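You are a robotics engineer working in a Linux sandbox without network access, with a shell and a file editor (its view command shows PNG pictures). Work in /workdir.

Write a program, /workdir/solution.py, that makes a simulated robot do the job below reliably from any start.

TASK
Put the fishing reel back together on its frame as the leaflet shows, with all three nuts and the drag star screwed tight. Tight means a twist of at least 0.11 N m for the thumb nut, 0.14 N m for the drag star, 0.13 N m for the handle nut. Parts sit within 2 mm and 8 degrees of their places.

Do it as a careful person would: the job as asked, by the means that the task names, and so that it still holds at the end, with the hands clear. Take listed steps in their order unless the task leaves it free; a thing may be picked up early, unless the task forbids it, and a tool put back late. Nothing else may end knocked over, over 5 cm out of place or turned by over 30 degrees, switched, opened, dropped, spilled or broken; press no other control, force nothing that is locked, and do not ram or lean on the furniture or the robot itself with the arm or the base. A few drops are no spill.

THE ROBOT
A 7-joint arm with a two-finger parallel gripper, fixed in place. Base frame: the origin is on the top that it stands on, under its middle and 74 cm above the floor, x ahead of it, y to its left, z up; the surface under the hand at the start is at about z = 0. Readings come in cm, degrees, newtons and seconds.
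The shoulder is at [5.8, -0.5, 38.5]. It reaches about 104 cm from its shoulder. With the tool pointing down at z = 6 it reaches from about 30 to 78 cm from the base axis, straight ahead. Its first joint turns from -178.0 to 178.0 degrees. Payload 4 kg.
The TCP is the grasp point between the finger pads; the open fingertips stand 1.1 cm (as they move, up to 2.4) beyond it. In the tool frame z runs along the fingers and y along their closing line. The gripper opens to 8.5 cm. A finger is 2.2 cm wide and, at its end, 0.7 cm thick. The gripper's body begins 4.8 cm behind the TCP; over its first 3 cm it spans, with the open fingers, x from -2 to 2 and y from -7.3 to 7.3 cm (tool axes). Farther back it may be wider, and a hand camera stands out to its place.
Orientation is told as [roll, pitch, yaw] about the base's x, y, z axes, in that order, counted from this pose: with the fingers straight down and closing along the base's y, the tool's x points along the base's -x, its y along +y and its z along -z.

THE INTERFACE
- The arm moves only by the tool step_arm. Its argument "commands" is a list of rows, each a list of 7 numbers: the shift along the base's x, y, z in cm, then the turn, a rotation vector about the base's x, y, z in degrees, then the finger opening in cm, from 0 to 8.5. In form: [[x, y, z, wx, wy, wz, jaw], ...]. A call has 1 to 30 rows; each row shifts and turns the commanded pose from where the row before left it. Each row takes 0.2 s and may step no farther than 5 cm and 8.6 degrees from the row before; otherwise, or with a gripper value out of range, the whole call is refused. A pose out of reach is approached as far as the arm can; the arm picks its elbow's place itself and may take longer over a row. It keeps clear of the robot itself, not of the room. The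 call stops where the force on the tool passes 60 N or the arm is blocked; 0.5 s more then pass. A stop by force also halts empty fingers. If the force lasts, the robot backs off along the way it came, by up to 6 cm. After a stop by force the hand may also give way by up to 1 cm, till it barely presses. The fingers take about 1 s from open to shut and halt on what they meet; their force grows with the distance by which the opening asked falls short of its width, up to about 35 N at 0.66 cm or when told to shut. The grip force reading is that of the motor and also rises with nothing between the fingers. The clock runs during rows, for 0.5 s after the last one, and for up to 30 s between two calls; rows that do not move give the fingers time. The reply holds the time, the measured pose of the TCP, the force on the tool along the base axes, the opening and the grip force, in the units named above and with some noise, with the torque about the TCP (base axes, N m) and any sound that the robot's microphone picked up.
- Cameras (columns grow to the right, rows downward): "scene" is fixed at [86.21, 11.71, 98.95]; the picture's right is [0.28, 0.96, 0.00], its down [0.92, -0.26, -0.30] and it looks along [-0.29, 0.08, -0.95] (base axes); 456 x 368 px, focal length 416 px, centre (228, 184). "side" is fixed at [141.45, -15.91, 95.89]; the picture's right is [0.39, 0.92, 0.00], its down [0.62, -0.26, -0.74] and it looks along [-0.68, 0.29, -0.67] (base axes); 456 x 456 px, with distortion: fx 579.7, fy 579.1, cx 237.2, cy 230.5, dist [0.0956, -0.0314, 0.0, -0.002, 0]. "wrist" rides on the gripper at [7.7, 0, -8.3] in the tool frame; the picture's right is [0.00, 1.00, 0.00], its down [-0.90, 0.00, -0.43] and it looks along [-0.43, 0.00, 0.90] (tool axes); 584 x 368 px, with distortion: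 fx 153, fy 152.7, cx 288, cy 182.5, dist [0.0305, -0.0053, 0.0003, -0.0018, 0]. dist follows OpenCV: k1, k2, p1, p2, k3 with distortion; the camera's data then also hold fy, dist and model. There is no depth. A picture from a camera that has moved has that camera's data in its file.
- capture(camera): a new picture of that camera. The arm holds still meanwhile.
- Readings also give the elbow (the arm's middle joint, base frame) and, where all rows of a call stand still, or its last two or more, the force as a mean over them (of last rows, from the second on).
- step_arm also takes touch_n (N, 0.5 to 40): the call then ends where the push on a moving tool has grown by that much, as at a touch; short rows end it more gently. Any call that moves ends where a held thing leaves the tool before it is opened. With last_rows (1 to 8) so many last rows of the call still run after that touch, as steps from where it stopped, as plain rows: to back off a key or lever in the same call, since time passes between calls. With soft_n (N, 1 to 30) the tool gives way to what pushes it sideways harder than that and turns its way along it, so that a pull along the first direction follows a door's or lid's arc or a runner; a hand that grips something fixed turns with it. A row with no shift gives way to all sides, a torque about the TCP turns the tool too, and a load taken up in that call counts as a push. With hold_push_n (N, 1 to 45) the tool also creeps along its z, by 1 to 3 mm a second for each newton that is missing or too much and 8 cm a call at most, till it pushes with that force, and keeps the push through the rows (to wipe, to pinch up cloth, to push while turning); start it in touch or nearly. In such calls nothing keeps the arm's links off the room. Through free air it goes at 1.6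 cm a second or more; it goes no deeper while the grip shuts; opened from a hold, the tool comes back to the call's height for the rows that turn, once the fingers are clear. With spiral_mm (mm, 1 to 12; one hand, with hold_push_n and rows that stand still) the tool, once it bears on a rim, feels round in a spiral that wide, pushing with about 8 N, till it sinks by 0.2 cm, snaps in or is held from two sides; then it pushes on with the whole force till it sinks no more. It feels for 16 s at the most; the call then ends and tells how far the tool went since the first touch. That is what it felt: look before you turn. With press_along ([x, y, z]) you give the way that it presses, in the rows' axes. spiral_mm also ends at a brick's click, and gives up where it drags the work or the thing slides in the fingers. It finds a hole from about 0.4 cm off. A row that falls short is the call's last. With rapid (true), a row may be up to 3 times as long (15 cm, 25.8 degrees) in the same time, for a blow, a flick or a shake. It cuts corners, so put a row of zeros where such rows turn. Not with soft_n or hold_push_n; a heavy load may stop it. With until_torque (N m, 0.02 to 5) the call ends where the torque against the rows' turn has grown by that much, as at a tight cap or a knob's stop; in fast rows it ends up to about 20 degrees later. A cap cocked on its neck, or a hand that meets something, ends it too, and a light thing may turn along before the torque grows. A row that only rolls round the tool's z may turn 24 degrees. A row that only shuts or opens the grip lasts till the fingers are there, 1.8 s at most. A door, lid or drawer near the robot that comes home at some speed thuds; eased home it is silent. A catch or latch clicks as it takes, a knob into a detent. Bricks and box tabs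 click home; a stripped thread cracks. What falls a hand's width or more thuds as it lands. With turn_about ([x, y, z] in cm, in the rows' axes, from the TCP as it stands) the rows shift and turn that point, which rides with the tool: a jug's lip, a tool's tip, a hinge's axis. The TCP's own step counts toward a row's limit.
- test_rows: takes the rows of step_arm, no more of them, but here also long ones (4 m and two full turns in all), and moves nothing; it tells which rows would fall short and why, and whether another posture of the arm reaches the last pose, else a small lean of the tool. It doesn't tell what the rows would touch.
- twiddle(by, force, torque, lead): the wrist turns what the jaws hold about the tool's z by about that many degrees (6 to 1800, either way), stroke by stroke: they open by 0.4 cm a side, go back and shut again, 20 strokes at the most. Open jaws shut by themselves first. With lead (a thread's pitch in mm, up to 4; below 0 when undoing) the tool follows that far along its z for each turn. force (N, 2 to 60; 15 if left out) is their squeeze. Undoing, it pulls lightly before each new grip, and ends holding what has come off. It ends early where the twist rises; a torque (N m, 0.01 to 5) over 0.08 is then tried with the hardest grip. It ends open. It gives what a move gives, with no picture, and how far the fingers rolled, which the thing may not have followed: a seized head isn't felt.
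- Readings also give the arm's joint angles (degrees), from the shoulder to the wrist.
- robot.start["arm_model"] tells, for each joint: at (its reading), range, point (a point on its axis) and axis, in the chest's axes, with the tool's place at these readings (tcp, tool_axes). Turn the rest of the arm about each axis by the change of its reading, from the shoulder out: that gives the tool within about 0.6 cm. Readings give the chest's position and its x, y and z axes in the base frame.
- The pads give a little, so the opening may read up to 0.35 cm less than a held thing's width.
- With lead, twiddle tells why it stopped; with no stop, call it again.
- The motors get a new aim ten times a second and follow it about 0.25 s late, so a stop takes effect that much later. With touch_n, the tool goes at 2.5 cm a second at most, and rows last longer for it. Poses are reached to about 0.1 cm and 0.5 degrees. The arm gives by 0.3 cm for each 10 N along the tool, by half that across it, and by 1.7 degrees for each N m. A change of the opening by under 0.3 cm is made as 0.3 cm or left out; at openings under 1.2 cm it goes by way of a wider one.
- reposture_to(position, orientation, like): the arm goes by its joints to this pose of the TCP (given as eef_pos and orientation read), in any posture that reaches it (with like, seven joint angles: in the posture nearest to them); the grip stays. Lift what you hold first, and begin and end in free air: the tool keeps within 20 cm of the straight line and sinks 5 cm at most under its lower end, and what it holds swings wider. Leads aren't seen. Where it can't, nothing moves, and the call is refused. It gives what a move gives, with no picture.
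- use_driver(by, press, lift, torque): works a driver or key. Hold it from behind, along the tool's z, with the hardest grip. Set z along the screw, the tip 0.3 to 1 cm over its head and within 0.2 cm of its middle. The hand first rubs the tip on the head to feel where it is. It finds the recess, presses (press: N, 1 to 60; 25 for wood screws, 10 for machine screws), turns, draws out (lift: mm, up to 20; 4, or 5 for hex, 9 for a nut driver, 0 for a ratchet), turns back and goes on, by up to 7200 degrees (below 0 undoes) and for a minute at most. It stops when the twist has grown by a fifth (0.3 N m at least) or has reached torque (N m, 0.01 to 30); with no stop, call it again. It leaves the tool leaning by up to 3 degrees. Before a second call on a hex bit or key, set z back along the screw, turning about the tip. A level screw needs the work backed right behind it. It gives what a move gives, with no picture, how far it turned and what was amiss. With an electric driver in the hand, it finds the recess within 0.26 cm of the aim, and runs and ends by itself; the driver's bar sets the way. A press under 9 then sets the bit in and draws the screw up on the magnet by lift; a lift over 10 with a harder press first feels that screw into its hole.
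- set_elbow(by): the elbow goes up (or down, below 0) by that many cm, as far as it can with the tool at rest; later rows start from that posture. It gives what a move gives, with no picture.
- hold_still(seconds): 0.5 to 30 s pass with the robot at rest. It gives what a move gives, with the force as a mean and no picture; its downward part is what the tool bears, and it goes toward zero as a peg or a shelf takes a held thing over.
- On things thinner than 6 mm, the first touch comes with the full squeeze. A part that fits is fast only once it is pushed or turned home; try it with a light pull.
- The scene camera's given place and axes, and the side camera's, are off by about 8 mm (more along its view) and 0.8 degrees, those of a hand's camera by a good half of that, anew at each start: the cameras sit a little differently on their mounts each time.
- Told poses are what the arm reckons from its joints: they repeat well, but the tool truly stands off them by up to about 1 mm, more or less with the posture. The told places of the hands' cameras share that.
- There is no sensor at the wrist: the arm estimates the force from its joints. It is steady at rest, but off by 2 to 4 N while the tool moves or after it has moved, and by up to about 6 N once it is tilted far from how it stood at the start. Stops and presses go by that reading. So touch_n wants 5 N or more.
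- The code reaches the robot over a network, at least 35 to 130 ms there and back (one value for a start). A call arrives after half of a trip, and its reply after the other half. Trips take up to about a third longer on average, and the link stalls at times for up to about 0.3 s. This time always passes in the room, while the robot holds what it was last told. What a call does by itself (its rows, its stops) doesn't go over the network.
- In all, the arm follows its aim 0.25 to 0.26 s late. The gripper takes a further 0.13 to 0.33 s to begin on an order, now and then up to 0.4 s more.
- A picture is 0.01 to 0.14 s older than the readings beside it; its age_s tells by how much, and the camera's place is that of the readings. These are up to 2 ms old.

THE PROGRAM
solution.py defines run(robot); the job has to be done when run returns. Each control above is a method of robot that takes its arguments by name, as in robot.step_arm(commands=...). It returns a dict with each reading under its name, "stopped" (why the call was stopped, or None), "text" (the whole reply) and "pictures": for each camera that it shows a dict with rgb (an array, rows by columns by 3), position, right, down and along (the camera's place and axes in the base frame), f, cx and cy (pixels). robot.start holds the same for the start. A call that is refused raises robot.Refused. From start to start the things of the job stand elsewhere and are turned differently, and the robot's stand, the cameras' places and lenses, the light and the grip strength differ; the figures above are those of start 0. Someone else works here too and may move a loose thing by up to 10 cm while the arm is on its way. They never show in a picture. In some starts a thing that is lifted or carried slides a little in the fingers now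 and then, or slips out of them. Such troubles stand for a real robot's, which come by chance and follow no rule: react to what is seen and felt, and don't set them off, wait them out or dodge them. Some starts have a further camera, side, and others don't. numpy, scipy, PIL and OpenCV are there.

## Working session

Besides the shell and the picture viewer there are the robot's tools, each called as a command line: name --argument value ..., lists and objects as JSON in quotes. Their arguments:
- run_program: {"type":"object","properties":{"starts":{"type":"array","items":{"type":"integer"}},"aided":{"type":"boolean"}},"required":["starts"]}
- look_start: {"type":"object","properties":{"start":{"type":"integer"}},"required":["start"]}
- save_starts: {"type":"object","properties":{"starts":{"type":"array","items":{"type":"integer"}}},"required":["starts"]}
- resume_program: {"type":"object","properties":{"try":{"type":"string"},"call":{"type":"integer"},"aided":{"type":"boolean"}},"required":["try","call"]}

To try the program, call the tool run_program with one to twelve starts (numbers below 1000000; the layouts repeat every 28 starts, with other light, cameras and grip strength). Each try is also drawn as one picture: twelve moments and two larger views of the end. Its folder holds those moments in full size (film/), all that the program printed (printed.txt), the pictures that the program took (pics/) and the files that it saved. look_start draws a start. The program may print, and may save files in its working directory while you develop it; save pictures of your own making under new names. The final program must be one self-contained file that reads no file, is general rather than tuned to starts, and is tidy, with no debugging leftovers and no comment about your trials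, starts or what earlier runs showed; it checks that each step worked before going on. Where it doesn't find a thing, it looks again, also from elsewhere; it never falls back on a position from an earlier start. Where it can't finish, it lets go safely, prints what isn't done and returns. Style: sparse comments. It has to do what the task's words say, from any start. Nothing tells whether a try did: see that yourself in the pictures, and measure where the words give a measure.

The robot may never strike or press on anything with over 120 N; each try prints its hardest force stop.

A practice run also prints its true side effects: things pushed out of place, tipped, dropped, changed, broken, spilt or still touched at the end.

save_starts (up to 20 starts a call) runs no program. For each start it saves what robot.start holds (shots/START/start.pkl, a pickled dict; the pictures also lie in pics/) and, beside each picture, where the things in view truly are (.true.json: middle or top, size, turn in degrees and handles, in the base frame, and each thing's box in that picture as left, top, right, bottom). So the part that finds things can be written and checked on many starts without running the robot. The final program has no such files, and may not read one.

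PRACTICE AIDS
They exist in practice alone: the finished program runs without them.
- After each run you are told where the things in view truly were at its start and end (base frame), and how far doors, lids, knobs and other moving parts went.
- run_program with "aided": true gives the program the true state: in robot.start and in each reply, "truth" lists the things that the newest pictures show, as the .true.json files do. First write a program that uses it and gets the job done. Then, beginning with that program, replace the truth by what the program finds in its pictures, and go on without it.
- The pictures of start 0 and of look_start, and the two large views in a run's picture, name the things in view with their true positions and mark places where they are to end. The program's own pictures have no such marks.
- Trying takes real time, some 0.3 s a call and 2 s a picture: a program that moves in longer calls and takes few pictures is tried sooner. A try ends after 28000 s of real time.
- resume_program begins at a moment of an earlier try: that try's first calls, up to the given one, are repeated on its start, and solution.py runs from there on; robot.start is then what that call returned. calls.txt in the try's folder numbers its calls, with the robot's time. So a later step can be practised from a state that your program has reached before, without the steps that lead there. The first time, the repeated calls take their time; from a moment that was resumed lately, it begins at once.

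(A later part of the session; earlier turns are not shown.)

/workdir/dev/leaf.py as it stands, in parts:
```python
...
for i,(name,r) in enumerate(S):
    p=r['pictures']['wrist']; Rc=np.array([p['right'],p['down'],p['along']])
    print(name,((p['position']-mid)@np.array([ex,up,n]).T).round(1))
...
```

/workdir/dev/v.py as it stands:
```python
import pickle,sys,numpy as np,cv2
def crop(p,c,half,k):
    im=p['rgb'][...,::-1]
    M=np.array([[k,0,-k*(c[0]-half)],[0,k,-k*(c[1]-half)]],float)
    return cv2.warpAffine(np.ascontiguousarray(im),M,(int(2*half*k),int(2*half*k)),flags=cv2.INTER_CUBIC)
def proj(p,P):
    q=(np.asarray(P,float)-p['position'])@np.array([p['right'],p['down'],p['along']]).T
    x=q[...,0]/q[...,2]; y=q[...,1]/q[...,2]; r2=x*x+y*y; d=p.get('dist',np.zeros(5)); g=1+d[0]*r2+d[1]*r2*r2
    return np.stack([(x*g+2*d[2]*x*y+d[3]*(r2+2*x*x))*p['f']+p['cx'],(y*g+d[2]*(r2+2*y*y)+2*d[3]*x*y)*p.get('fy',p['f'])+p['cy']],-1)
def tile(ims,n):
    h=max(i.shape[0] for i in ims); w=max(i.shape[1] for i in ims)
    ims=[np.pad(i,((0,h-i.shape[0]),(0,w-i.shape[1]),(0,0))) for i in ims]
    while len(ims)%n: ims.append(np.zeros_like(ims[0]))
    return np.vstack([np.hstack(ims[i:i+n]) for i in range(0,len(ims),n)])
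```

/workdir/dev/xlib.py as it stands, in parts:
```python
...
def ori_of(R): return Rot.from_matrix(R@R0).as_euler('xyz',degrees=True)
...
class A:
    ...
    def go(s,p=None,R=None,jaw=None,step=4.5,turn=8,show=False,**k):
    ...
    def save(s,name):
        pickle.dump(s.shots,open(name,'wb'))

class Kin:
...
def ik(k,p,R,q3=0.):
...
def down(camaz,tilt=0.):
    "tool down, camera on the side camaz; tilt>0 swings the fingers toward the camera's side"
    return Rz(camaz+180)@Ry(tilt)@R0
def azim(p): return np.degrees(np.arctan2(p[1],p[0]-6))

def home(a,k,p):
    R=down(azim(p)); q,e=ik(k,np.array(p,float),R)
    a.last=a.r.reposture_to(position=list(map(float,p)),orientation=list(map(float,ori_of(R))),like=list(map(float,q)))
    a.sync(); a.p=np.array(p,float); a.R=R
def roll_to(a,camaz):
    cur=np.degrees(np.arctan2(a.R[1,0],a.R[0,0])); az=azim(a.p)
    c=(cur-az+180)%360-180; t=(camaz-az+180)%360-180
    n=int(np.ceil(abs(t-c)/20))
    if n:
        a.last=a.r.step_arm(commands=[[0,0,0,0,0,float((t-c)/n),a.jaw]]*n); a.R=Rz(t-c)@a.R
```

View /workdir/pics/m.png

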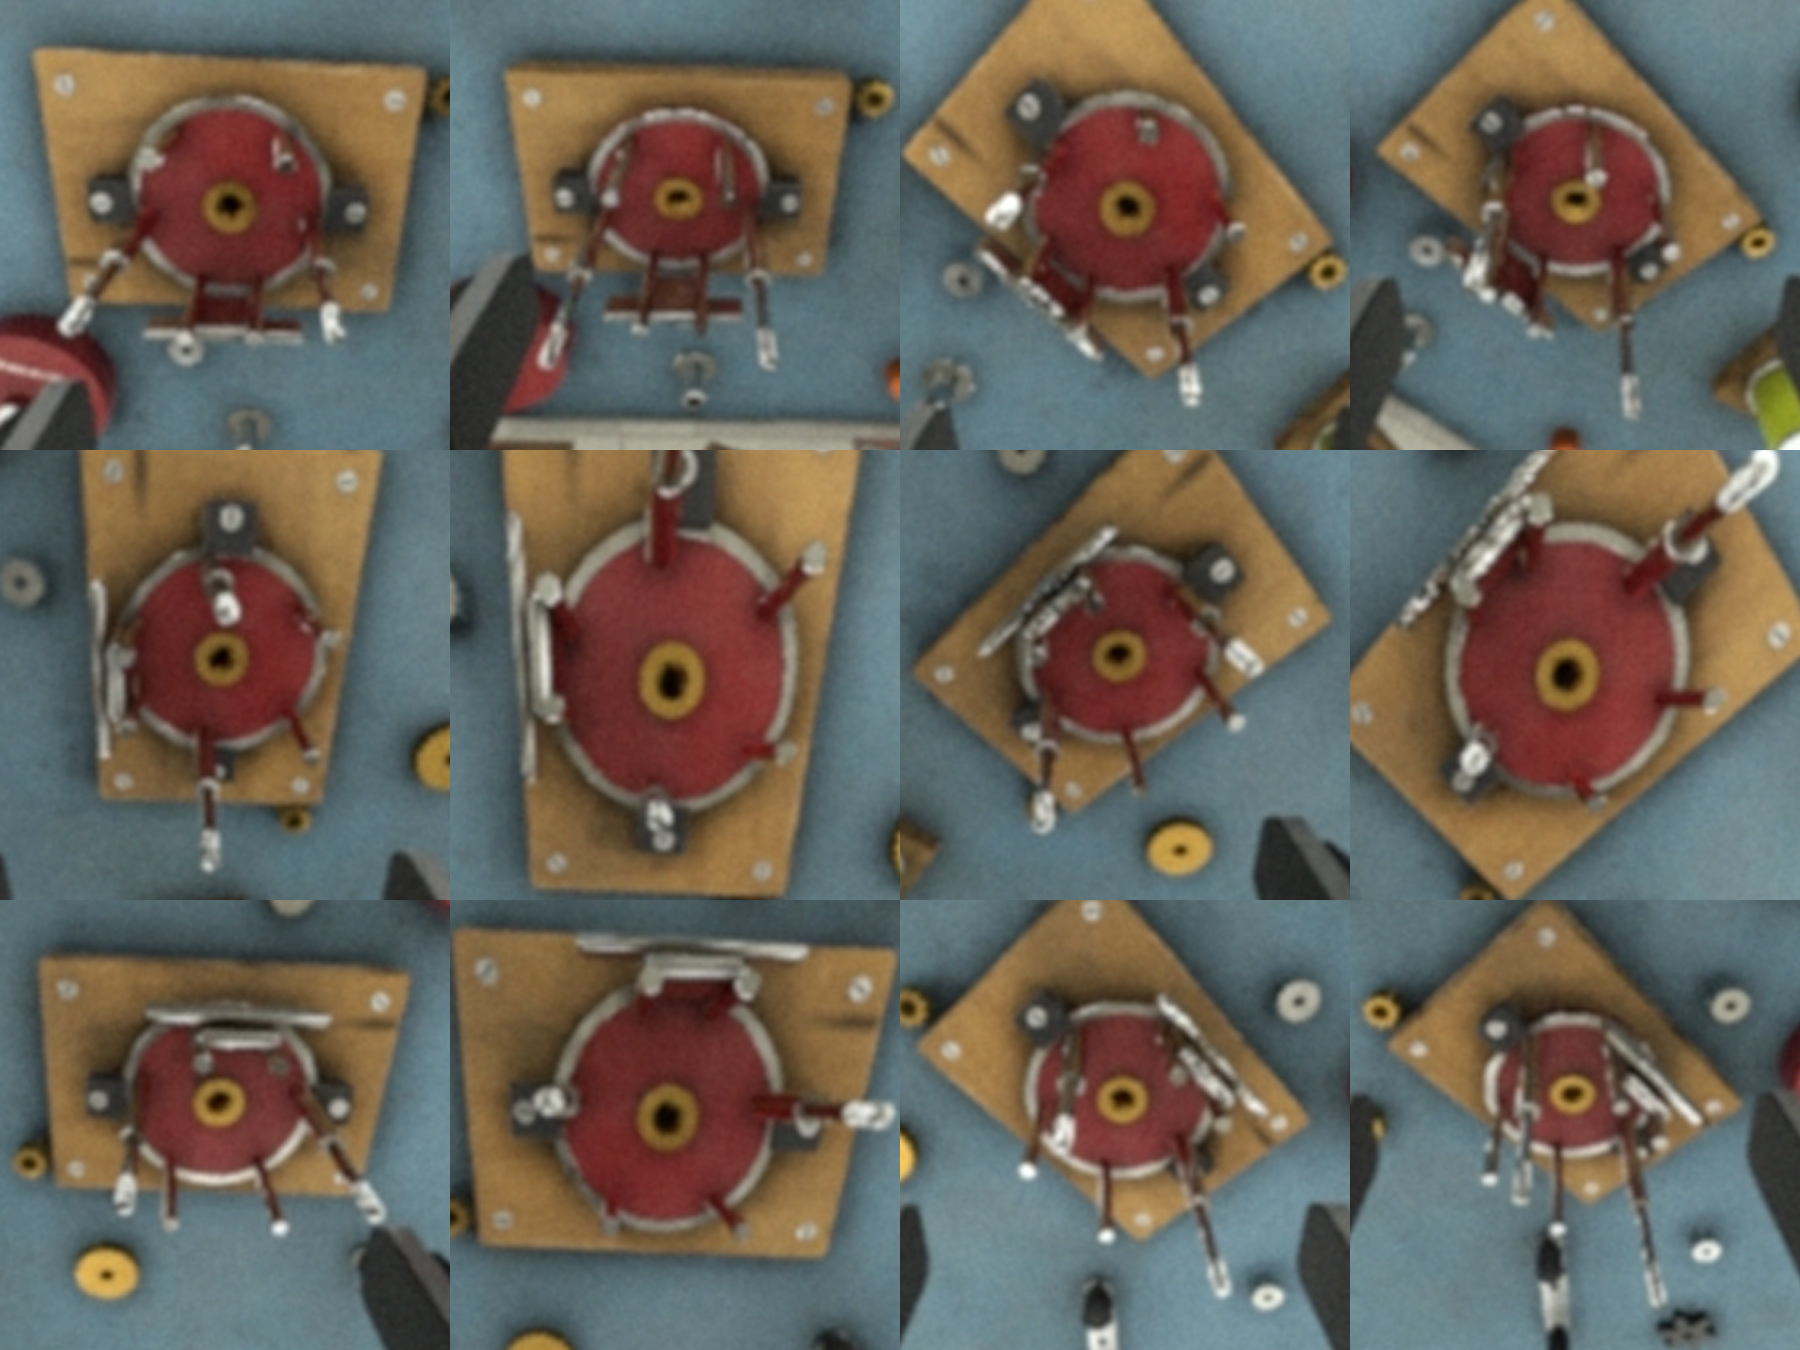

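View /workdir/pics/m2.png

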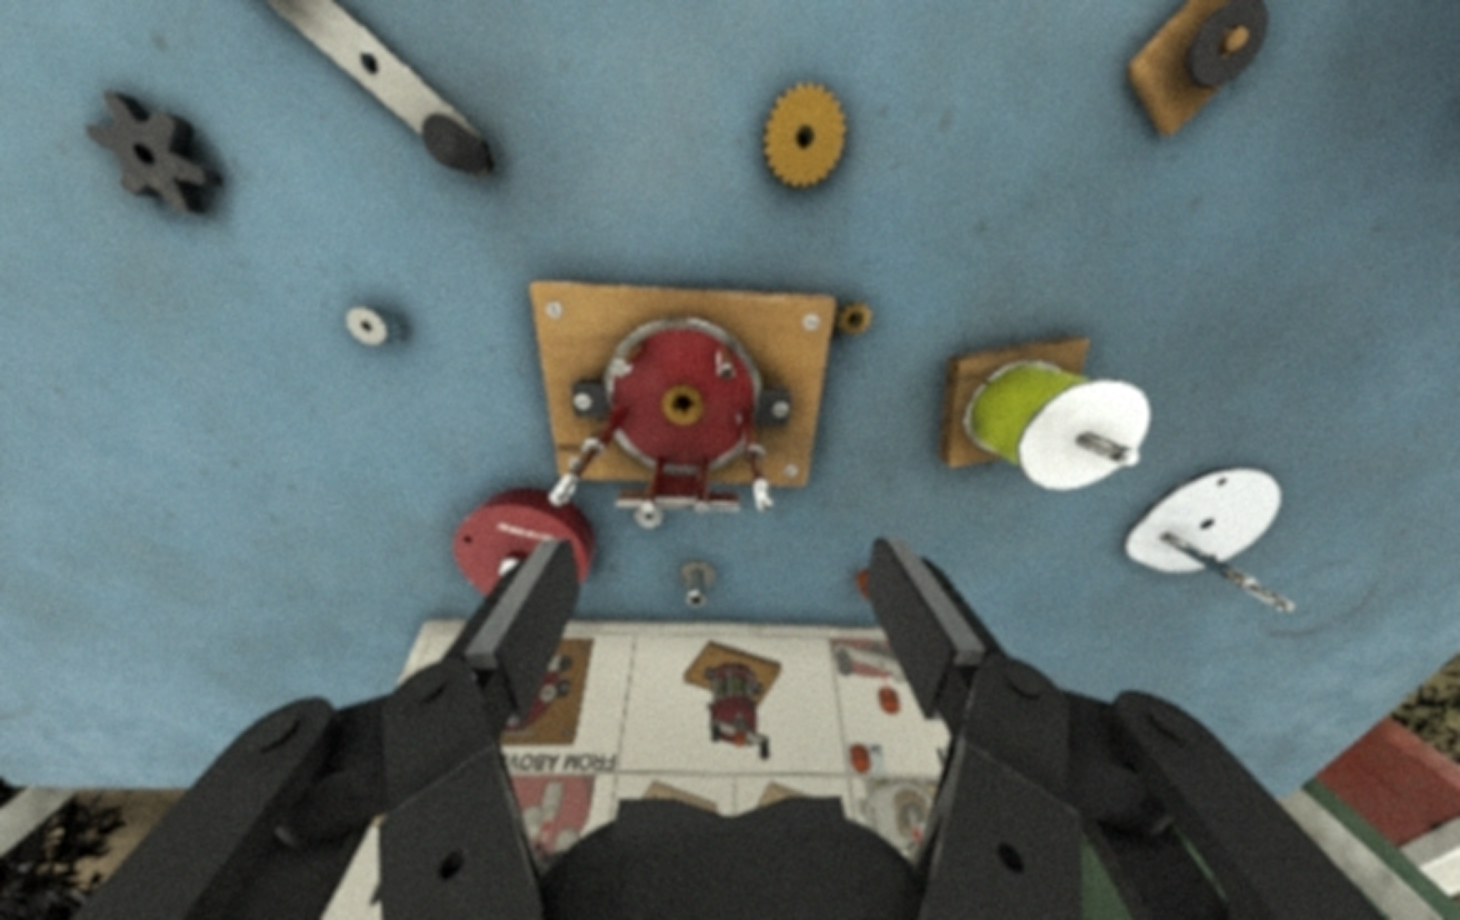

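```bash
cd /workdir; cat > solution.py <<'EOF'
import sys; sys.path.insert(0,'/workdir/dev')
from xlib import *
def run(robot):
    a=A(robot); k=Kin(robot.start)
    def J(s): print(f'{s:14}',a.last['t'],a.last['joint angles'],a.last['elbow'],a.last['eef_pos'])
    J('start')
    home(a,k,[45,20,30]); J('home')
    for i in range(3):
        a.last=robot.step_arm(commands=[[0,0,0,0,0,0,8.5]]*10); J('still')
    for i in range(3):
        a.go(a.p+[0,0,-5]); J('down'); a.go(a.p+[0,0,5]); J('up')
    for i in range(2):
        a.go(a.p+[0,0,-5],step=.2); J('slow down'); a.go(a.p+[0,0,5],step=.2); J('slow up')
    a.last=robot.set_elbow(by=30); J('elbow'); print(a.last['text'])
    a.go(a.p+[0,0,-5]); J('down'); a.go(a.p+[0,0,5]); J('up')
    home(a,k,[45,20,30]); J('home')
    for rel in (45,90,135,0,-45,-90,-135,0):
        roll_to(a,azim(a.p)+rel); J(f'roll{rel}')
    for rel in (-135,-90,90,135,165):
        p=np.array([45,20,30.]); R=down(azim(p)+rel); q,e=ik(k,p,R)
        a.last=a.r.reposture_to(position=list(map(float,p)),orientation=list(map(float,ori_of(R))),like=list(map(float,q))); a.p,a.R=p,R; J(f'rep{rel}')
        for i in range(2):
            a.go(a.p+[0,0,-5],step=.5); J('slow down'); a.go(a.p+[0,0,5],step=.5); J('slow up')
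EOF
```

```text
(no output)
```

run_program --starts '[19]'

```text
start 19: the program ran to its end; ended at 135 s after 51 calls; force stops 0; side effects: none; picture: runs/006_start19/film.png
truly, at the start (base frame, cm): line spool middle [20.0, 34.0, 4.6], turned 12.0 degrees; bridge plate middle [2.6, 42.6, 3.7], turned 116.0 degrees; pinion middle [30.6, 29.3, 0.7], turned 97.0 degrees; main gear middle [34.5, 21.5, 0.5], turned -74.0 degrees; drag washer middle [17.4, 18.0, 1.7], turned -37.0 degrees; drag sleeve middle [39.0, 49.0, 1.4], turned -22.0 degrees; side cover middle [51.3, 46.3, 1.9], turned 163.0 degrees; paddle handle middle [53.8, 19.9, 1.6], turned 141.0 degrees; thumb nut middle [42.5, 42.7, 0.8], turned 83.0 degrees; thumb nut middle [57.0, 30.9, 0.8], turned 56.0 degrees; drag star middle [64.7, 23.9, 0.5], turned 161.0 degrees; handle nut middle [25.2, 49.0, 0.9], turned -29.0 degrees; spool block middle [20.0, 34.0, 0.7], turned 12.0 degrees; leaflet middle [40.0, 63.9, 13.3], turned 0.0 degrees; washer peg middle [17.4, 18.0, 1.1], turned -37.0 degrees
truly, at the end (base frame, cm): line spool middle [20.0, 34.0, 4.6], turned 12.0 degrees; bridge plate middle [2.6, 42.6, 3.7], turned 116.0 degrees; pinion middle [30.6, 29.3, 0.7], turned 97.0 degrees; main gear middle [34.5, 21.5, 0.5], turned -74.0 degrees; drag washer middle [17.4, 18.0, 1.7], turned -37.0 degrees; drag sleeve middle [39.0, 49.0, 1.4], turned -22.0 degrees; side cover middle [51.3, 46.3, 1.9], turned 163.0 degrees; paddle handle middle [53.8, 19.9, 1.6], turned 141.0 degrees; thumb nut middle [42.5, 42.7, 0.8], turned 83.0 degrees; thumb nut middle [57.0, 30.9, 0.8], turned 56.0 degrees; drag star middle [64.7, 23.9, 0.5], turned 161.0 degrees;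 handle nut middle [25.2, 49.0, 0.9], turned -29.0 degrees; washer peg middle [17.4, 18.0, 1.1], turned -37.0 degrees; spool block middle [20.0, 34.0, 0.7], turned 12.0 degrees
28.7, 27.5, 2.5, 101.6, -1.5, 51.0, -133.3] [23.29, 8.9, 75.79] [44.98, 19.95, 25.01]
slow up        70.4 [29.1, 23.5, 3.0, 97.3, -1.3, 59.3, -133.5] [20.9, 7.71, 77.1] [45.03, 20.0, 30.01]
slow down      73.0 [28.0, 27.5, 1.4, 101.6, -0.8, 51.0, -134.0] [23.41, 8.69, 75.8] [44.94, 19.99, 25.01]
slow up        75.5 [28.3, 23.5, 1.9, 97.2, -0.8, 59.3, -134.0] [21.0, 7.5, 77.09] [45.02, 20.0, 30.03]
rep-90         78.6 [26.9, 23.7, 0.0, 97.0, 0.0, 59.5, -90.1] [21.29, 7.2, 76.99] [45.02, 20.01, 29.99]
slow down      81.2 [27.0, 27.6, 0.0, 101.5, 0.0, 51.0, -89.6] [23.6, 8.4, 75.82] [45.0, 20.02, 25.03]
slow up        83.7 [27.2, 23.6, 0.2, 97.2, -0.1, 59.2, -89.5] [21.22, 7.2, 77.01] [44.99, 20.06, 29.99]
slow down      86.3 [27.2, 27.6, 0.4, 101.6, -0.3, 50.9, -89.3] [23.6, 8.4, 75.79] [45.0, 19.97, 24.94]
slow up        88.9 [27.4, 23.6, 0.6, 97.2, -0.3, 59.3, -89.3] [21.2, 7.3, 77.0] [45.04, 19.99, 30.02]
rep90          98.7 [25.2, 23.7, -2.6, 97.1, 1.3, 59.3, 88.9] [21.51, 6.71, 76.99] [45.0, 20.01, 30.03]
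slow down      101.2 [25.0, 27.7, -2.8, 101.5, 1.8, 51.0, 88.5] [23.89, 7.8, 75.8] [45.01, 19.96, 25.0]
slow up        103.8 [24.6, 23.7, -3.4, 97.1, 1.7, 59.2, 88.5] [21.6, 6.49, 77.01] [45.0, 20.02, 29.99]
slow down      106.4 [25.6, 27.7, -2.1, 101.4, 1.4, 51.0, 88.9] [23.8, 7.98, 75.8] [45.03, 20.01, 24.98]
slow up        108.9 [25.2, 23.7, -2.7, 97.1, 1.3, 59.3, 88.9] [21.49, 6.71, 76.99] [45.03, 20.03, 30.04]
rep135         112.0 [27.0, 23.5, 0.0, 97.3, 0.0, 59.1, 135.1] [21.21, 7.11, 77.09] [45.01, 20.04, 30.05]
slow down      114.6 [26.5, 27.5, -0.6, 101.7, 0.3, 50.7, 134.7] [23.61, 8.19, 75.8] [45.0, 20.0, 24.97]
slow up        117.2 [26.0, 23.5, -1.3, 97.4, 0.6, 59.0, 134.5] [21.3, 6.9, 77.12] [44.99, 20.0, 30.02]
slow down      119.8 [27.0, 27.5, 0.0, 101.7, -0.1, 50.7, 135.1] [23.49, 8.31, 75.81] [44.97, 20.05, 24.98]
slow up        122.3 [26.5, 23.4, -0.6, 97.4, 0.3, 58.9, 134.8] [21.2, 6.99, 77.1] [44.99, 20.0, 30.01]
rep165         124.6 [24.1, 23.6, -3.8, 97.3, 1.6, 59.0, 163.8] [21.5, 6.39, 77.09] [44.99, 19.97, 29.99]
slow down      127.2 [25.1, 27.5, -2.4, 101.7, 1.3, 50.7, 164.1] [23.81, 7.79, 75.79] [44.99, 19.98, 25.03]
slow up        129.7 [24.5, 23.5, -3.3, 97.4, 1.4, 58.9, 163.9] [21.5, 6.42, 77.1] [45.0, 19.97, 30.02]
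slow down      132.3 [24.2, 27.6, -3.8, 101.7, 2.1, 50.6, 163.3] [23.99, 7.51, 75.8] [44.99, 19.95, 24.97]
slow up        134.9 [25.0, 23.5, -2.5, 97.4, 1.0, 58.9, 164.3] [21.41, 6.57, 77.1] [45.0, 19.99, 30.02]
```

```bash
cd /workdir; head -58 runs/006_start19/printed.txt | cut -c1-130
```

```text
start          0.0 [52.5, 28.4, -8.8, 91.1, 4.8, 60.9, 117.4] [18.62, 15.5, 75.52] [30.66, 40.16, 29.33]
home           6.7 [27.8, 23.7, 1.2, 97.1, -0.6, 59.3, 0.9] [21.18, 7.4, 76.99] [44.98, 20.05, 29.98]
still          9.3 [27.8, 23.7, 1.2, 97.1, -0.6, 59.4, 0.9] [21.18, 7.4, 76.99] [44.98, 20.06, 29.98]
still          11.9 [27.8, 23.7, 1.2, 97.1, -0.6, 59.4, 0.9] [21.18, 7.4, 76.99] [44.98, 20.06, 29.98]
still          14.5 [27.8, 23.7, 1.2, 97.1, -0.6, 59.4, 0.9] [21.18, 7.4, 76.99] [44.98, 20.06, 29.98]
down           15.4 [27.6, 27.7, 0.9, 101.4, -0.6, 51.2, 1.0] [23.6, 8.61, 75.7] [44.97, 20.04, 25.0]
up             16.4 [27.6, 23.5, 0.8, 97.2, -0.4, 59.3, 0.9] [21.12, 7.29, 77.11] [44.97, 20.0, 30.03]
down           17.4 [27.4, 27.6, 0.7, 101.4, -0.4, 51.2, 0.8] [23.59, 8.49, 75.81] [45.01, 20.01, 25.02]
up             18.3 [27.3, 23.5, 0.5, 97.1, -0.3, 59.3, 0.7] [21.19, 7.2, 77.09] [45.0, 19.99, 30.07]
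down           19.3 [27.2, 27.6, 0.4, 101.4, -0.2, 51.2, 0.6] [23.59, 8.49, 75.81] [45.0, 20.02, 25.0]
up             20.3 [27.1, 23.6, 0.2, 97.2, -0.1, 59.3, 0.6] [21.2, 7.2, 76.99] [45.03, 20.02, 30.01]
slow down      25.9 [27.1, 27.6, 0.1, 101.5, -0.1, 51.1, 0.5] [23.6, 8.41, 75.8] [44.95, 20.03, 25.02]
slow up        31.4 [26.9, 23.7, -0.1, 97.0, 0.0, 59.5, 0.4] [21.31, 7.21, 77.0] [45.02, 20.04, 30.05]
slow down      37.0 [26.8, 27.6, -0.2, 101.5, 0.1, 51.0, 0.3] [23.59, 8.3, 75.8] [44.94, 20.0, 24.96]
slow up        42.6 [26.7, 23.7, -0.3, 97.1, 0.1, 59.4, 0.3] [21.29, 7.1, 77.01] [45.0, 19.97, 29.99]
elbow          43.5 [26.7, 23.7, -0.3, 97.1, 0.1, 59.4, 0.3] [21.29, 7.1, 77.01] [45.0, 19.97, 29.97]
t: 43.5
eef_pos: [45.0, 19.97, 29.97]
orientation: [0.0, -0.1, -152.6]
force: [0.3, -1.8, -0.8]
wrist_torque: [0.43, -0.13, -0.18]
gripper_width: 8.51
grip_force: 0.2
joint angles: [26.7, 23.7, -0.3, 97.1, 0.1, 59.4, 0.3]
elbow: [21.29, 7.1, 77.01]
out of reach, approached as far as the arm can: row 1
chest position: [-0.01, -0.01, 38.47]
chest axes: [[1.0, 0.0, 0.0], [0.0, 1.0, 0.0], [0.0, 0.0, 1.0]]
down           44.4 [26.6, 27.7, -0.5, 101.4, 0.3, 51.1, 0.2] [23.7, 8.3, 75.69] [44.98, 19.99, 24.96]
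up             45.4 [26.5, 23.5, -0.6, 97.3, 0.3, 59.3, 0.2] [21.3, 7.01, 77.1] [44.92, 19.96, 30.03]
home           46.2 [26.5, 23.7, -0.6, 97.0, 0.3, 59.4, 0.2] [21.4, 7.09, 77.0] [45.03, 19.97, 29.99]
roll45         47.4 [2.5, 28.2, -36.1, 96.3, 18.6, 61.5, 28.0] [25.5, 0.2, 75.8] [45.04, 19.99, 30.0]
roll90         48.6 [-9.0, 35.5, -57.2, 95.7, 31.9, 66.7, 60.9] [29.6, -4.59, 73.11] [45.06, 20.0, 30.0]
roll135        49.8 [-13.7, 42.3, -70.2, 95.9, 41.8, 72.5, 96.9] [32.79, -7.5, 70.01] [44.97, 19.96, 29.95]
roll0          52.1 [49.2, 25.4, 31.8, 97.9, -15.0, 61.0, 14.4] [18.52, 13.41, 76.4] [45.04, 20.0, 30.0]
roll-45        53.4 [64.9, 31.6, 57.7, 98.8, -29.0, 65.8, -16.9] [16.32, 20.0, 74.01] [44.99, 19.97, 30.0]
roll-90        54.6 [70.3, 38.0, 70.7, 98.6, -37.7, 71.6, -53.6] [15.81, 24.49, 71.3] [45.04, 20.01, 29.95]
roll-135       55.9 [74.2, 46.2, 84.1, 99.0, -46.8, 79.3, -89.8] [15.49, 29.28, 67.19] [44.99, 20.02, 30.05]
roll0          58.1 [14.5, 24.9, -18.0, 96.7, 9.0, 59.8, -8.2] [23.11, 3.8, 76.68] [45.04, 19.97, 30.01]
rep-135        65.2 [28.7, 23.5, 2.4, 97.2, -1.0, 59.3, -133.8] [21.01, 7.6, 77.0] [44.98, 20.02, 30.01]
slow down      67.8 [28.7, 27.5, 2.5, 101.6, -1.5, 51.0, -133.3] [23.29, 8.9, 75.79] [44.98, 19.95, 25.01]
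slow up        70.4 [29.1, 23.5, 3.0, 97.3, -1.3, 59.3, -133.5] [20.9, 7.71, 77.1] [45.03, 20.0, 30.01]
slow down      73.0 [28.0, 27.5, 1.4, 101.6, -0.8, 51.0, -134.0] [23.41, 8.69, 75.8] [44.94, 19.99, 25.01]
slow up        75.5 [28.3, 23.5, 1.9, 97.2, -0.8, 59.3, -134.0] [21.0, 7.5, 77.09] [45.02, 20.0, 30.03]
rep-90         78.6 [26.9, 23.7, 0.0, 97.0, 0.0, 59.5, -90.1] [21.29, 7.2, 76.99] [45.02, 20.01, 29.99]
slow down      81.2 [27.0, 27.6, 0.0, 101.5, 0.0, 51.0, -89.6] [23.6, 8.4, 75.82] [45.0, 20.02, 25.03]
slow up        83.7 [27.2, 23.6, 0.2, 97.2, -0.1, 59.2, -89.5] [21.22, 7.2, 77.01] [44.99, 20.06, 29.99]
slow down      86.3 [27.2, 27.6, 0.4, 101.6, -0.3, 50.9, -89.3] [23.6, 8.4, 75.79] [45.0, 19.97, 24.94]
slow up        88.9 [27.4, 23.6, 0.6, 97.2, -0.3, 59.3, -89.3] [21.2, 7.3, 77.0] [45.04, 19.99, 30.02]
rep90          98.7 [25.2, 23.7, -2.6, 97.1, 1.3, 59.3, 88.9] [21.51, 6.71, 76.99] [45.0, 20.01, 30.03]
slow down      101.2 [25.0, 27.7, -2.8, 101.5, 1.8, 51.0, 88.5] [23.89, 7.8, 75.8] [45.01, 19.96, 25.0]
slow up        103.8 [24.6, 23.7, -3.4, 97.1, 1.7, 59.2, 88.5] [21.6, 6.49, 77.01] [45.0, 20.02, 29.99]
slow down      106.4 [25.6, 27.7, -2.1, 101.4, 1.4, 51.0, 88.9] [23.8, 7.98, 75.8] [45.03, 20.01, 24.98]
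slow up        108.9 [25.2, 23.7, -2.7, 97.1, 1.3, 59.3, 88.9] [21.49, 6.71, 76.99] [45.03, 20.03, 30.04]
rep135         112.0 [27.0, 23.5, 0.0, 97.3, 0.0, 59.1, 135.1] [21.21, 7.11, 77.09] [45.01, 20.04, 30.05]
slow down      114.6 [26.5, 27.5, -0.6, 101.7, 0.3, 50.7, 134.7] [23.61, 8.19, 75.8] [45.0, 20.0, 24.97]
slow up        117.2 [26.0, 23.5, -1.3, 97.4, 0.6, 59.0, 134.5] [21.3, 6.9, 77.12] [44.99, 20.0, 30.02]
slow down      119.8 [27.0, 27.5, 0.0, 101.7, -0.1, 50.7, 135.1] [23.49, 8.31, 75.81] [44.97, 20.05, 24.98]
```

```bash
cd /workdir; cat > dev/vis.py <<'EOF'
import pickle,sys,numpy as np,cv2
from scipy.optimize import least_squares
from v import tile
np.set_printoptions(precision=3,suppress=True,linewidth=160)
class View:
    def __init__(s,pic,mount=np.zeros(6)):
        s.pic=pic; s.rgb=pic['rgb'].astype('f4'); s.f=np.array([pic['f'],pic.get('fy',pic['f'])]); s.c=np.array([pic['cx'],pic['cy']]); s.d=pic.get('dist',np.zeros(5))
        A=np.array([pic['right'],pic['down'],pic['along']],float); u,_,vt=np.linalg.svd(A); s.A0=u@vt; s.p0=np.array(pic['position'],float); s.set(mount)
    def set(s,m):
        s.pos=s.p0+m[:3]@s.A0; s.A=cv2.Rodrigues(np.array(m[3:6],float))[0].T@s.A0; return s
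    def bend(s,x,y):
        k1,k2,p1,p2,k3=s.d; r2=np.minimum(x*x+y*y,6.); g=1+r2*(k1+r2*(k2+r2*k3))
        return x*g+2*p1*x*y+p2*(r2+2*x*x), y*g+p1*(r2+2*y*y)+2*p2*x*y
    def proj(s,P):
        q=(np.asarray(P,float)-s.pos)@s.A.T; z=np.maximum(q[...,2],1e-3)
        return np.stack(s.bend(q[...,0]/z,q[...,1]/z),-1)*s.f+s.c
    def ray(s,uv):
        n=(np.asarray(uv,float)-s.c)/s.f; x=n.copy()
        for _ in range(8): x=x+n-np.stack(s.bend(x[...,0],x[...,1]),-1)
        return np.concatenate([x,np.ones_like(x[...,:1])],-1)@s.A
    def onz(s,uv,z):
        d=s.ray(uv); return s.pos+d*((z-s.pos[2])/d[...,2:])
    def patch(s,c,half,res,yaw=0.,img=None):
        n=int(round(half/res)); g=np.arange(-n,n+1)*res; X,Y=np.meshgrid(g,g); a=np.radians(yaw)
        P=np.stack([c[0]+X*np.cos(a)-Y*np.sin(a),c[1]+X*np.sin(a)+Y*np.cos(a),0*X+c[2]],-1)
        uv=s.proj(P).astype('f4')
        return cv2.remap(s.rgb if img is None else img,uv[...,0],uv[...,1],cv2.INTER_CUBIC)
def show(p,res=None,grid=1.):
    im=np.ascontiguousarray(np.clip(p,0,255).astype('u1')[::-1,:,::-1])
    if res:
        n=im.shape[0]//2
        for i in range(-int(n*res/grid),int(n*res/grid)+1):
            for j in range(-int(n*res/grid),int(n*res/grid)+1):
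                cv2.circle(im,(int(round(n+i*grid/res)),int(round(n+j*grid/res))),2 if i==0 or j==0 else 1,(0,255,0),-1)
    return im
def disc(v,c,r,ro,w,search=.4,res=.03):
    "image point of a disc of radius r on a plain ground of radius ro; w = colour weights"
    blur=np.linalg.norm(c-v.pos)/v.f[0]*.8
    p=v.patch(c,ro+search,res)@np.array(w,'f4')
    n=int(round(ro/res)); g=np.arange(-n,n+1)*res; d=np.hypot(*np.meshgrid(g,g))
    m=(d<=ro).astype('f4'); t=cv2.GaussianBlur((d<=r).astype('f4'),(0,0),blur/res); t=(t-(t*m).sum()/m.sum())*m; t/=np.linalg.norm(t)
    cc=lambda a,b: cv2.matchTemplate(a,b,cv2.TM_CCORR)
    p=p-p.mean(); num=cc(p,t); s=num/np.sqrt(np.maximum(cc(p*p,m)-cc(p,m)**2/m.sum(),1e-6))
    j,i=np.unravel_index(s.argmax(),s.shape)
    if not(0<i<s.shape[1]-1 and 0<j<s.shape[0]-1): return None,0
    sub=lambda a,b,c:(a-c)/(2*(a-2*b+c))
    o=(np.array([i+sub(*s[j,i-1:i+2]),j+sub(*s[j-1:j+2,i])])-(s.shape[0]-1)/2)*res
    return v.proj(c+np.r_[o,0]),s[j,i]
EOF
python3 - <<'EOF'
import sys; sys.path.insert(0,'dev')
from vis import *
S=pickle.load(open('runs/005_start19/shots.pkl','rb'))
V=[View(r['pictures']['wrist']) for n,r in S if n.startswith('frame')]
ims=[show(V[i].patch([39.5,34,z],9,.03),.03) for z in (1.6,3) for i in (0,5,9)]
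cv2.imwrite('pics/m.png',tile(ims,3))
EOF
```

```text
(no output)
```

View /workdir/pics/m.png

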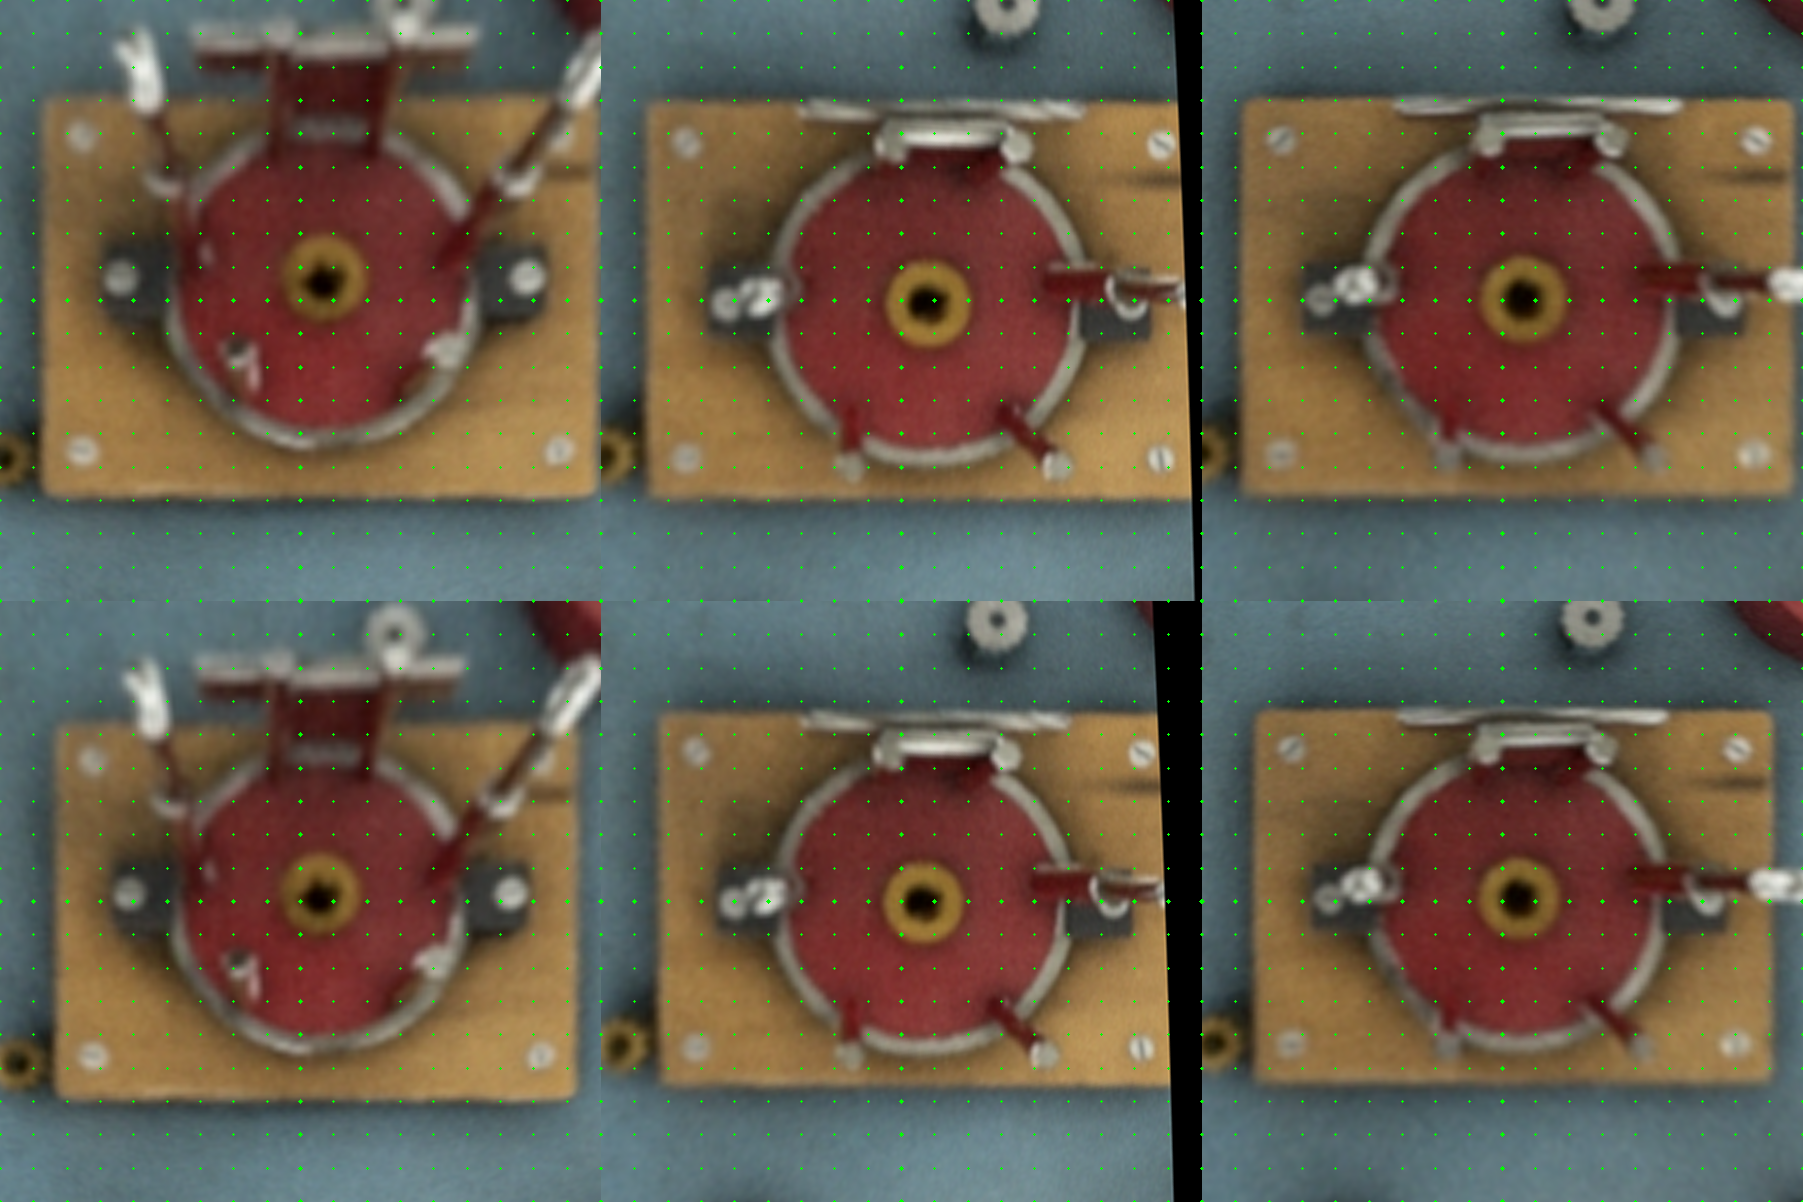

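```bash
cd /workdir; cat > dev/ba1.py <<'EOF'
import sys; sys.path.insert(0,'dev')
from vis import *
S=pickle.load(open('runs/005_start19/shots.pkl','rb'))
V=[View(r['pictures']['wrist']) for n,r in S if n.startswith('frame')]
F=[([40+7*a,34+4.7*b,1.8],.42,.9,[-.5,0,1]) for a in(-1,1) for b in (-1,1)]+[([40+5.7*a,34,3.2],.42,.7,[1,1,1]) for a in(-1,1)]+[([40,34,3.],.45,.95,[-1,-1,0])]
F+=[([34.5,21.5,1.0],.42,1.2,[-1,-1,0]),([57,30.9,1.5],.24,.7,[-1,-1,-1]),([53.8,19.9,.4],.3,.7,[-1,-1,-1]),([42.5,42.7,1.5],.24,.7,[-1,-1,-1]),([30.6,29.3,1.4],.4,.65,[-1,-1,-1])]
P=np.array([f[0] for f in F],float); m=np.zeros(6)
for it in range(3):
    obs=[]
    for i,v in enumerate(V):
        v.set(m)
        for j,f in enumerate(F):
            uv,s=disc(v,P[j],*f[1:],search=.7 if it==0 else .25)
            if s>.8: obs.append((i,j,uv,s))
    def res(x):
        for v in V: v.set(x[:6])
        Q=x[6:].reshape(-1,3)
        return np.concatenate([V[i].proj(Q[j])-uv for i,j,uv,s in obs]+[[(Q[7,2]-1.0)*30,(Q[8,2]-1.5)*30]])
    r=least_squares(res,np.r_[m,P.ravel()],loss='soft_l1',f_scale=.2); m=r.x[:6]; P=r.x[6:].reshape(-1,3)
    print(len(obs),np.sqrt(np.mean(r.fun**2)),np.median(abs(r.fun)),m[:3],np.degrees(m[3:]))
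e=r.fun[:-2].reshape(-1,2)
for j in range(len(F)):
    k=[n for n,o in enumerate(obs) if o[1]==j]; print(P[j]-[40,34,0],len(k),e[k].std(0),np.mean([obs[n][3] for n in k]))
np.save('dev/m19.npy',m)
EOF
python3 dev/ba1.py
```

```text
142 0.20598388624724823 0.10565343192345722 [-0.146 -0.162  0.544] [-0.106  0.491  0.018]
140 0.20011445522224905 0.10548608806193727 [-0.147 -0.165  0.546] [-0.111  0.489  0.029]
140 0.20001831964130698 0.10528275294105072 [-0.147 -0.164  0.546] [-0.111  0.49   0.029]
[-6.867 -4.524  2.071] 14 [0.121 0.099] 0.97782904
[-6.886  4.496  2.067] 14 [0.102 0.161] 0.97772926
[ 6.76  -4.486  2.06 ] 12 [0.163 0.162] 0.96456605
[6.763 4.508 2.003] 12 [0.218 0.174] 0.96324307
[-5.492 -0.027  3.527] 10 [0.198 0.145] 0.9637863
[ 5.366 -0.011  3.5  ] 10 [0.446 0.307] 0.93192434
[-0.057 -0.004  3.182] 12 [0.194 0.243] 0.95564836
[ -5.571 -12.501   1.001] 13 [0.166 0.144] 0.98774654
[16.981 -3.03   1.499] 9 [0.115 0.121] 0.9611759
[ 13.792 -14.025   0.523] 8 [0.076 0.232] 0.97617996
[2.412 8.746 1.452] 13 [0.158 0.193] 0.9418813
[-9.45  -4.675  1.369] 13 [0.311 0.102] 0.93683374
```

```bash
cd /workdir; cat > dev/g1.py <<'EOF'
import sys; sys.path.insert(0,'dev')
from vis import *
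S=pickle.load(open('runs/005_start19/shots.pkl','rb')); m=np.load('dev/m19.npy')
def views(nm): return [View(r['pictures']['wrist'],m) for n,r in S if n.startswith(nm)]
def med(V,c,half,res,yaw): return np.median([v.patch(c,half,res,yaw) for v in V],0)
def tri(V,P,r,ro,w,search=.5):
    P=np.array(P,float)
    for it in range(3):
        obs=[(v,*disc(v,P,r,ro,w,search)) for v in V]; obs=[o for o in obs if o[2]>.75]
        if len(obs)<2: return P*np.nan
        s=least_squares(lambda x:np.concatenate([v.proj(x)-uv for v,uv,_ in obs]),P,loss='soft_l1',f_scale=.2); P=s.x; search=.25
    return np.r_[P,len(obs),s.fun.std()]
if __name__=='__main__':
    ims=[show(med(views('bridge'),[2.6,42.6,.3],6,.02,116),.02),show(med(views('side'),[51.3,46.3,2.3],6,.02,163),.02),show(med(views('paddle'),[53.8,19.9,.5],6,.02,141),.02),
     show(med(views('main'),[34.5,21.5,1.0],3,.01,-74),.01,.5),show(med(views('line'),[20,34,6.4],3.6,.012,12),.012,.5),show(med(views('drag sl'),[39,49,.3],3,.01,12),.01,.5)]
    cv2.imwrite('pics/m.png',tile(ims,3))
EOF
python3 dev/g1.py
```

```text
(no output)
```

View /workdir/pics/m.png

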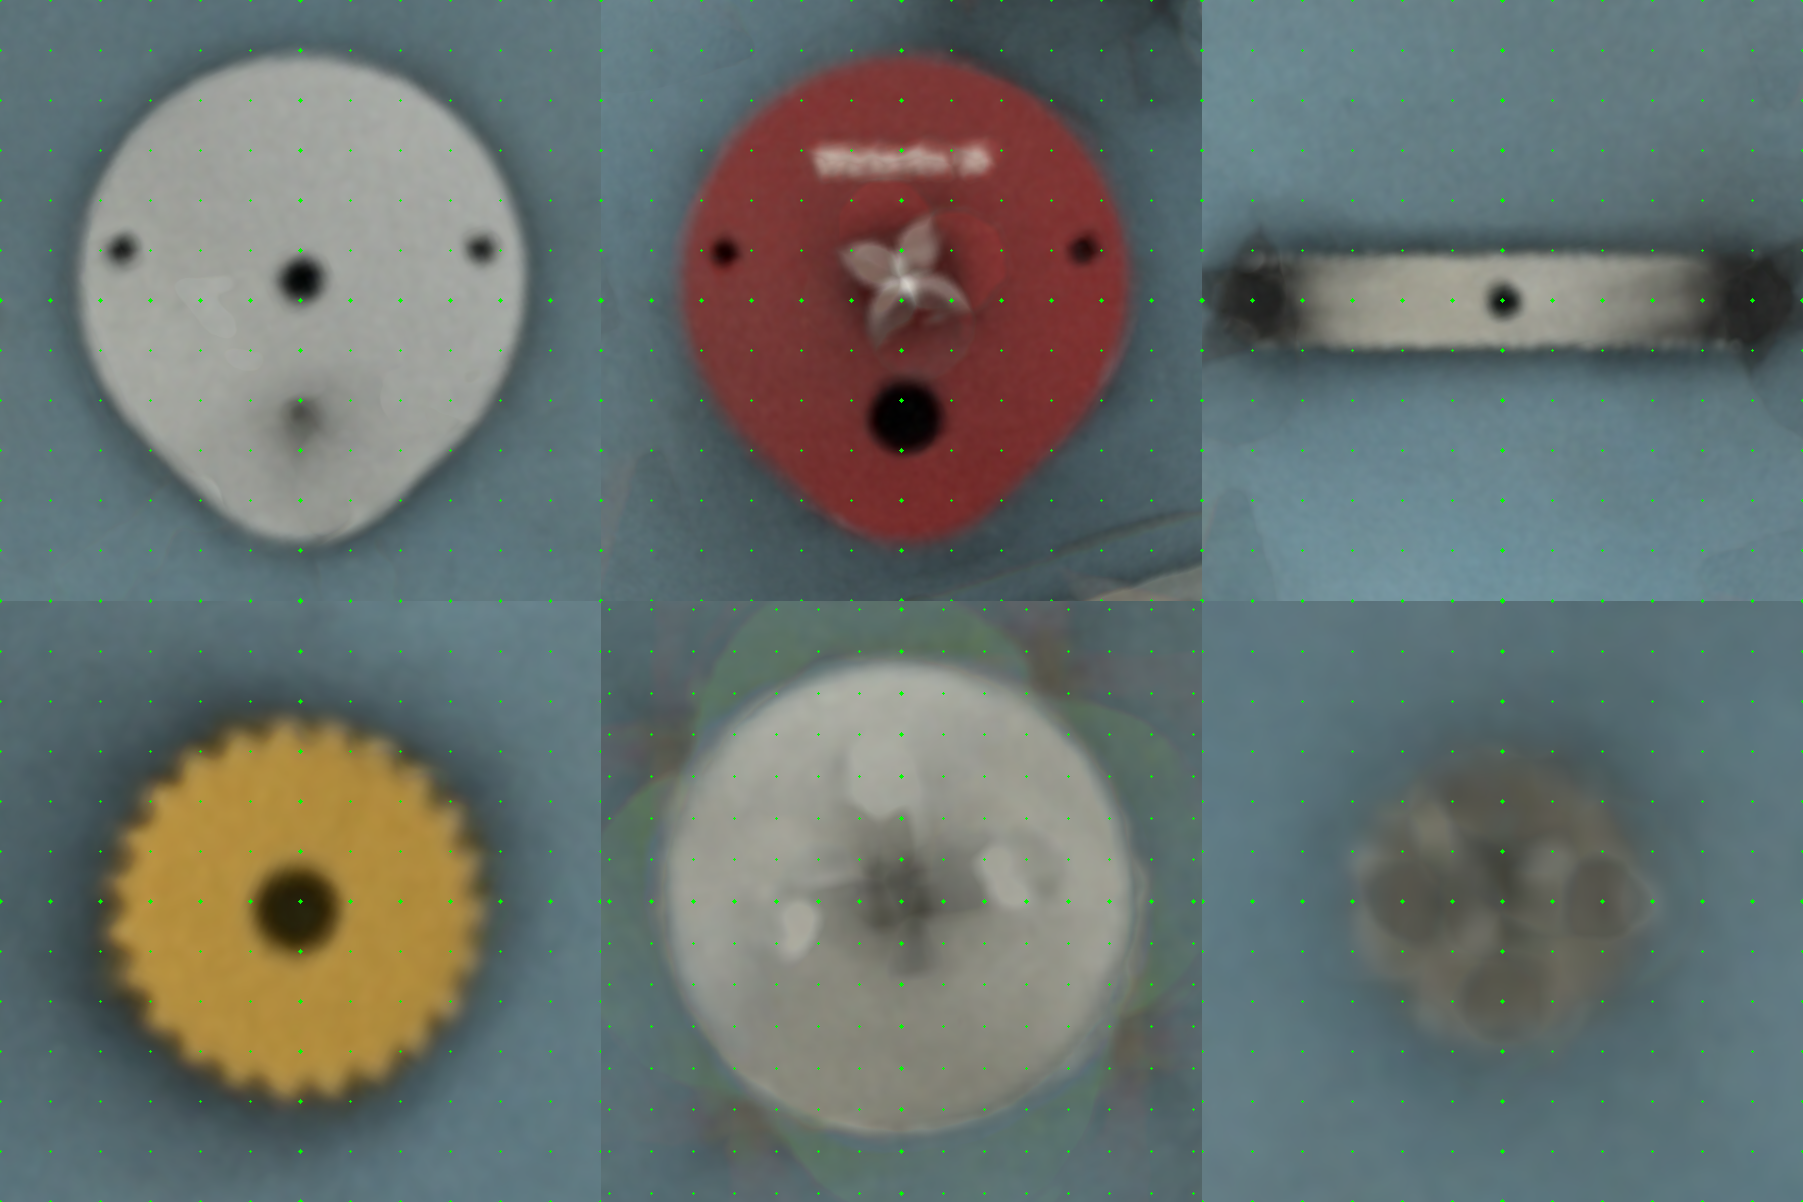

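```bash
cd /workdir; cat > dev/g2.py <<'EOF'
import sys; sys.path.insert(0,'dev')
from g1 import *
def loc(c,yaw,p):
    a=np.radians(yaw); return np.array([c[0]+p[0]*np.cos(a)-p[1]*np.sin(a),c[1]+p[0]*np.sin(a)+p[1]*np.cos(a),p[2]])
def inv(c,yaw,P): return np.r_[loc([0,0],-yaw,P[:3]-np.r_[c,0]),P[3:]]
for nm,c,yaw,F in [('bridge',[2.6,42.6],116,[((0,.4,.3),.42,1.),((3.6,1,.3),.28,.65),((-3.6,1,.3),.28,.65)]),('side',[51.3,46.3],163,[((0,-2.4,2.3),.72,1.1),((3.6,1,2.3),.28,.65),((-3.6,1,2.3),.28,.65)]),('paddle',[53.8,19.9],141,[((0,0,.5),.33,.8)]),('main',[34.5,21.5],0,[((0,0,1.),.42,1.2)])]:
    for p,r,ro in F: print(nm,inv(c,yaw,tri(views(nm),loc(c,yaw,p),r,ro,[-1,-.3,0])))
def vert(v,c,half,res,d=None):
    if d is None:
        d=c[:2]-v.pos[:2]; d=np.array([d[1],-d[0]])/np.linalg.norm(d)
    n=int(round(half/res)); g=np.arange(-n,n+1)*res; X,Y=np.meshgrid(g,g)
    uv=v.proj(np.stack([c[0]+X*d[0],c[1]+X*d[1],c[2]+Y],-1)).astype('f4')
    return show(cv2.remap(v.rgb,uv[...,0],uv[...,1],cv2.INTER_CUBIC),res)
if __name__=='__main__':
    V=views('frame')
    ims=[vert(V[i],np.array([39.95,34.6,8]),7.5,.025,[1,0]) for i in (1,11,13)]
    ims+=[vert(views('bridge')[i],loc([2.6,42.6],116,(0,-2.4,4)),4.5,.015) for i in (2,3)]
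    ims+=[vert(V[0],np.array([20,34,4.]),6,.02)]
    cv2.imwrite('pics/m.png',tile(ims,3))
EOF
python3 dev/g2.py
```

```text
bridge [0.028 0.411 0.48  4.    0.126]
bridge [3.578 1.012 0.498 4.    0.118]
bridge [-3.532  1.014  0.493  4.     0.102]
side [ 0.084 -2.325  2.326  4.     0.26 ]
side [3.62  0.996 2.44  4.    0.184]
side [-3.485  0.931  2.417  4.     0.307]
paddle [ 0.033 -0.014  0.485  4.     0.285]
main [-0.092  0.03   1.058  4.     0.133]
```

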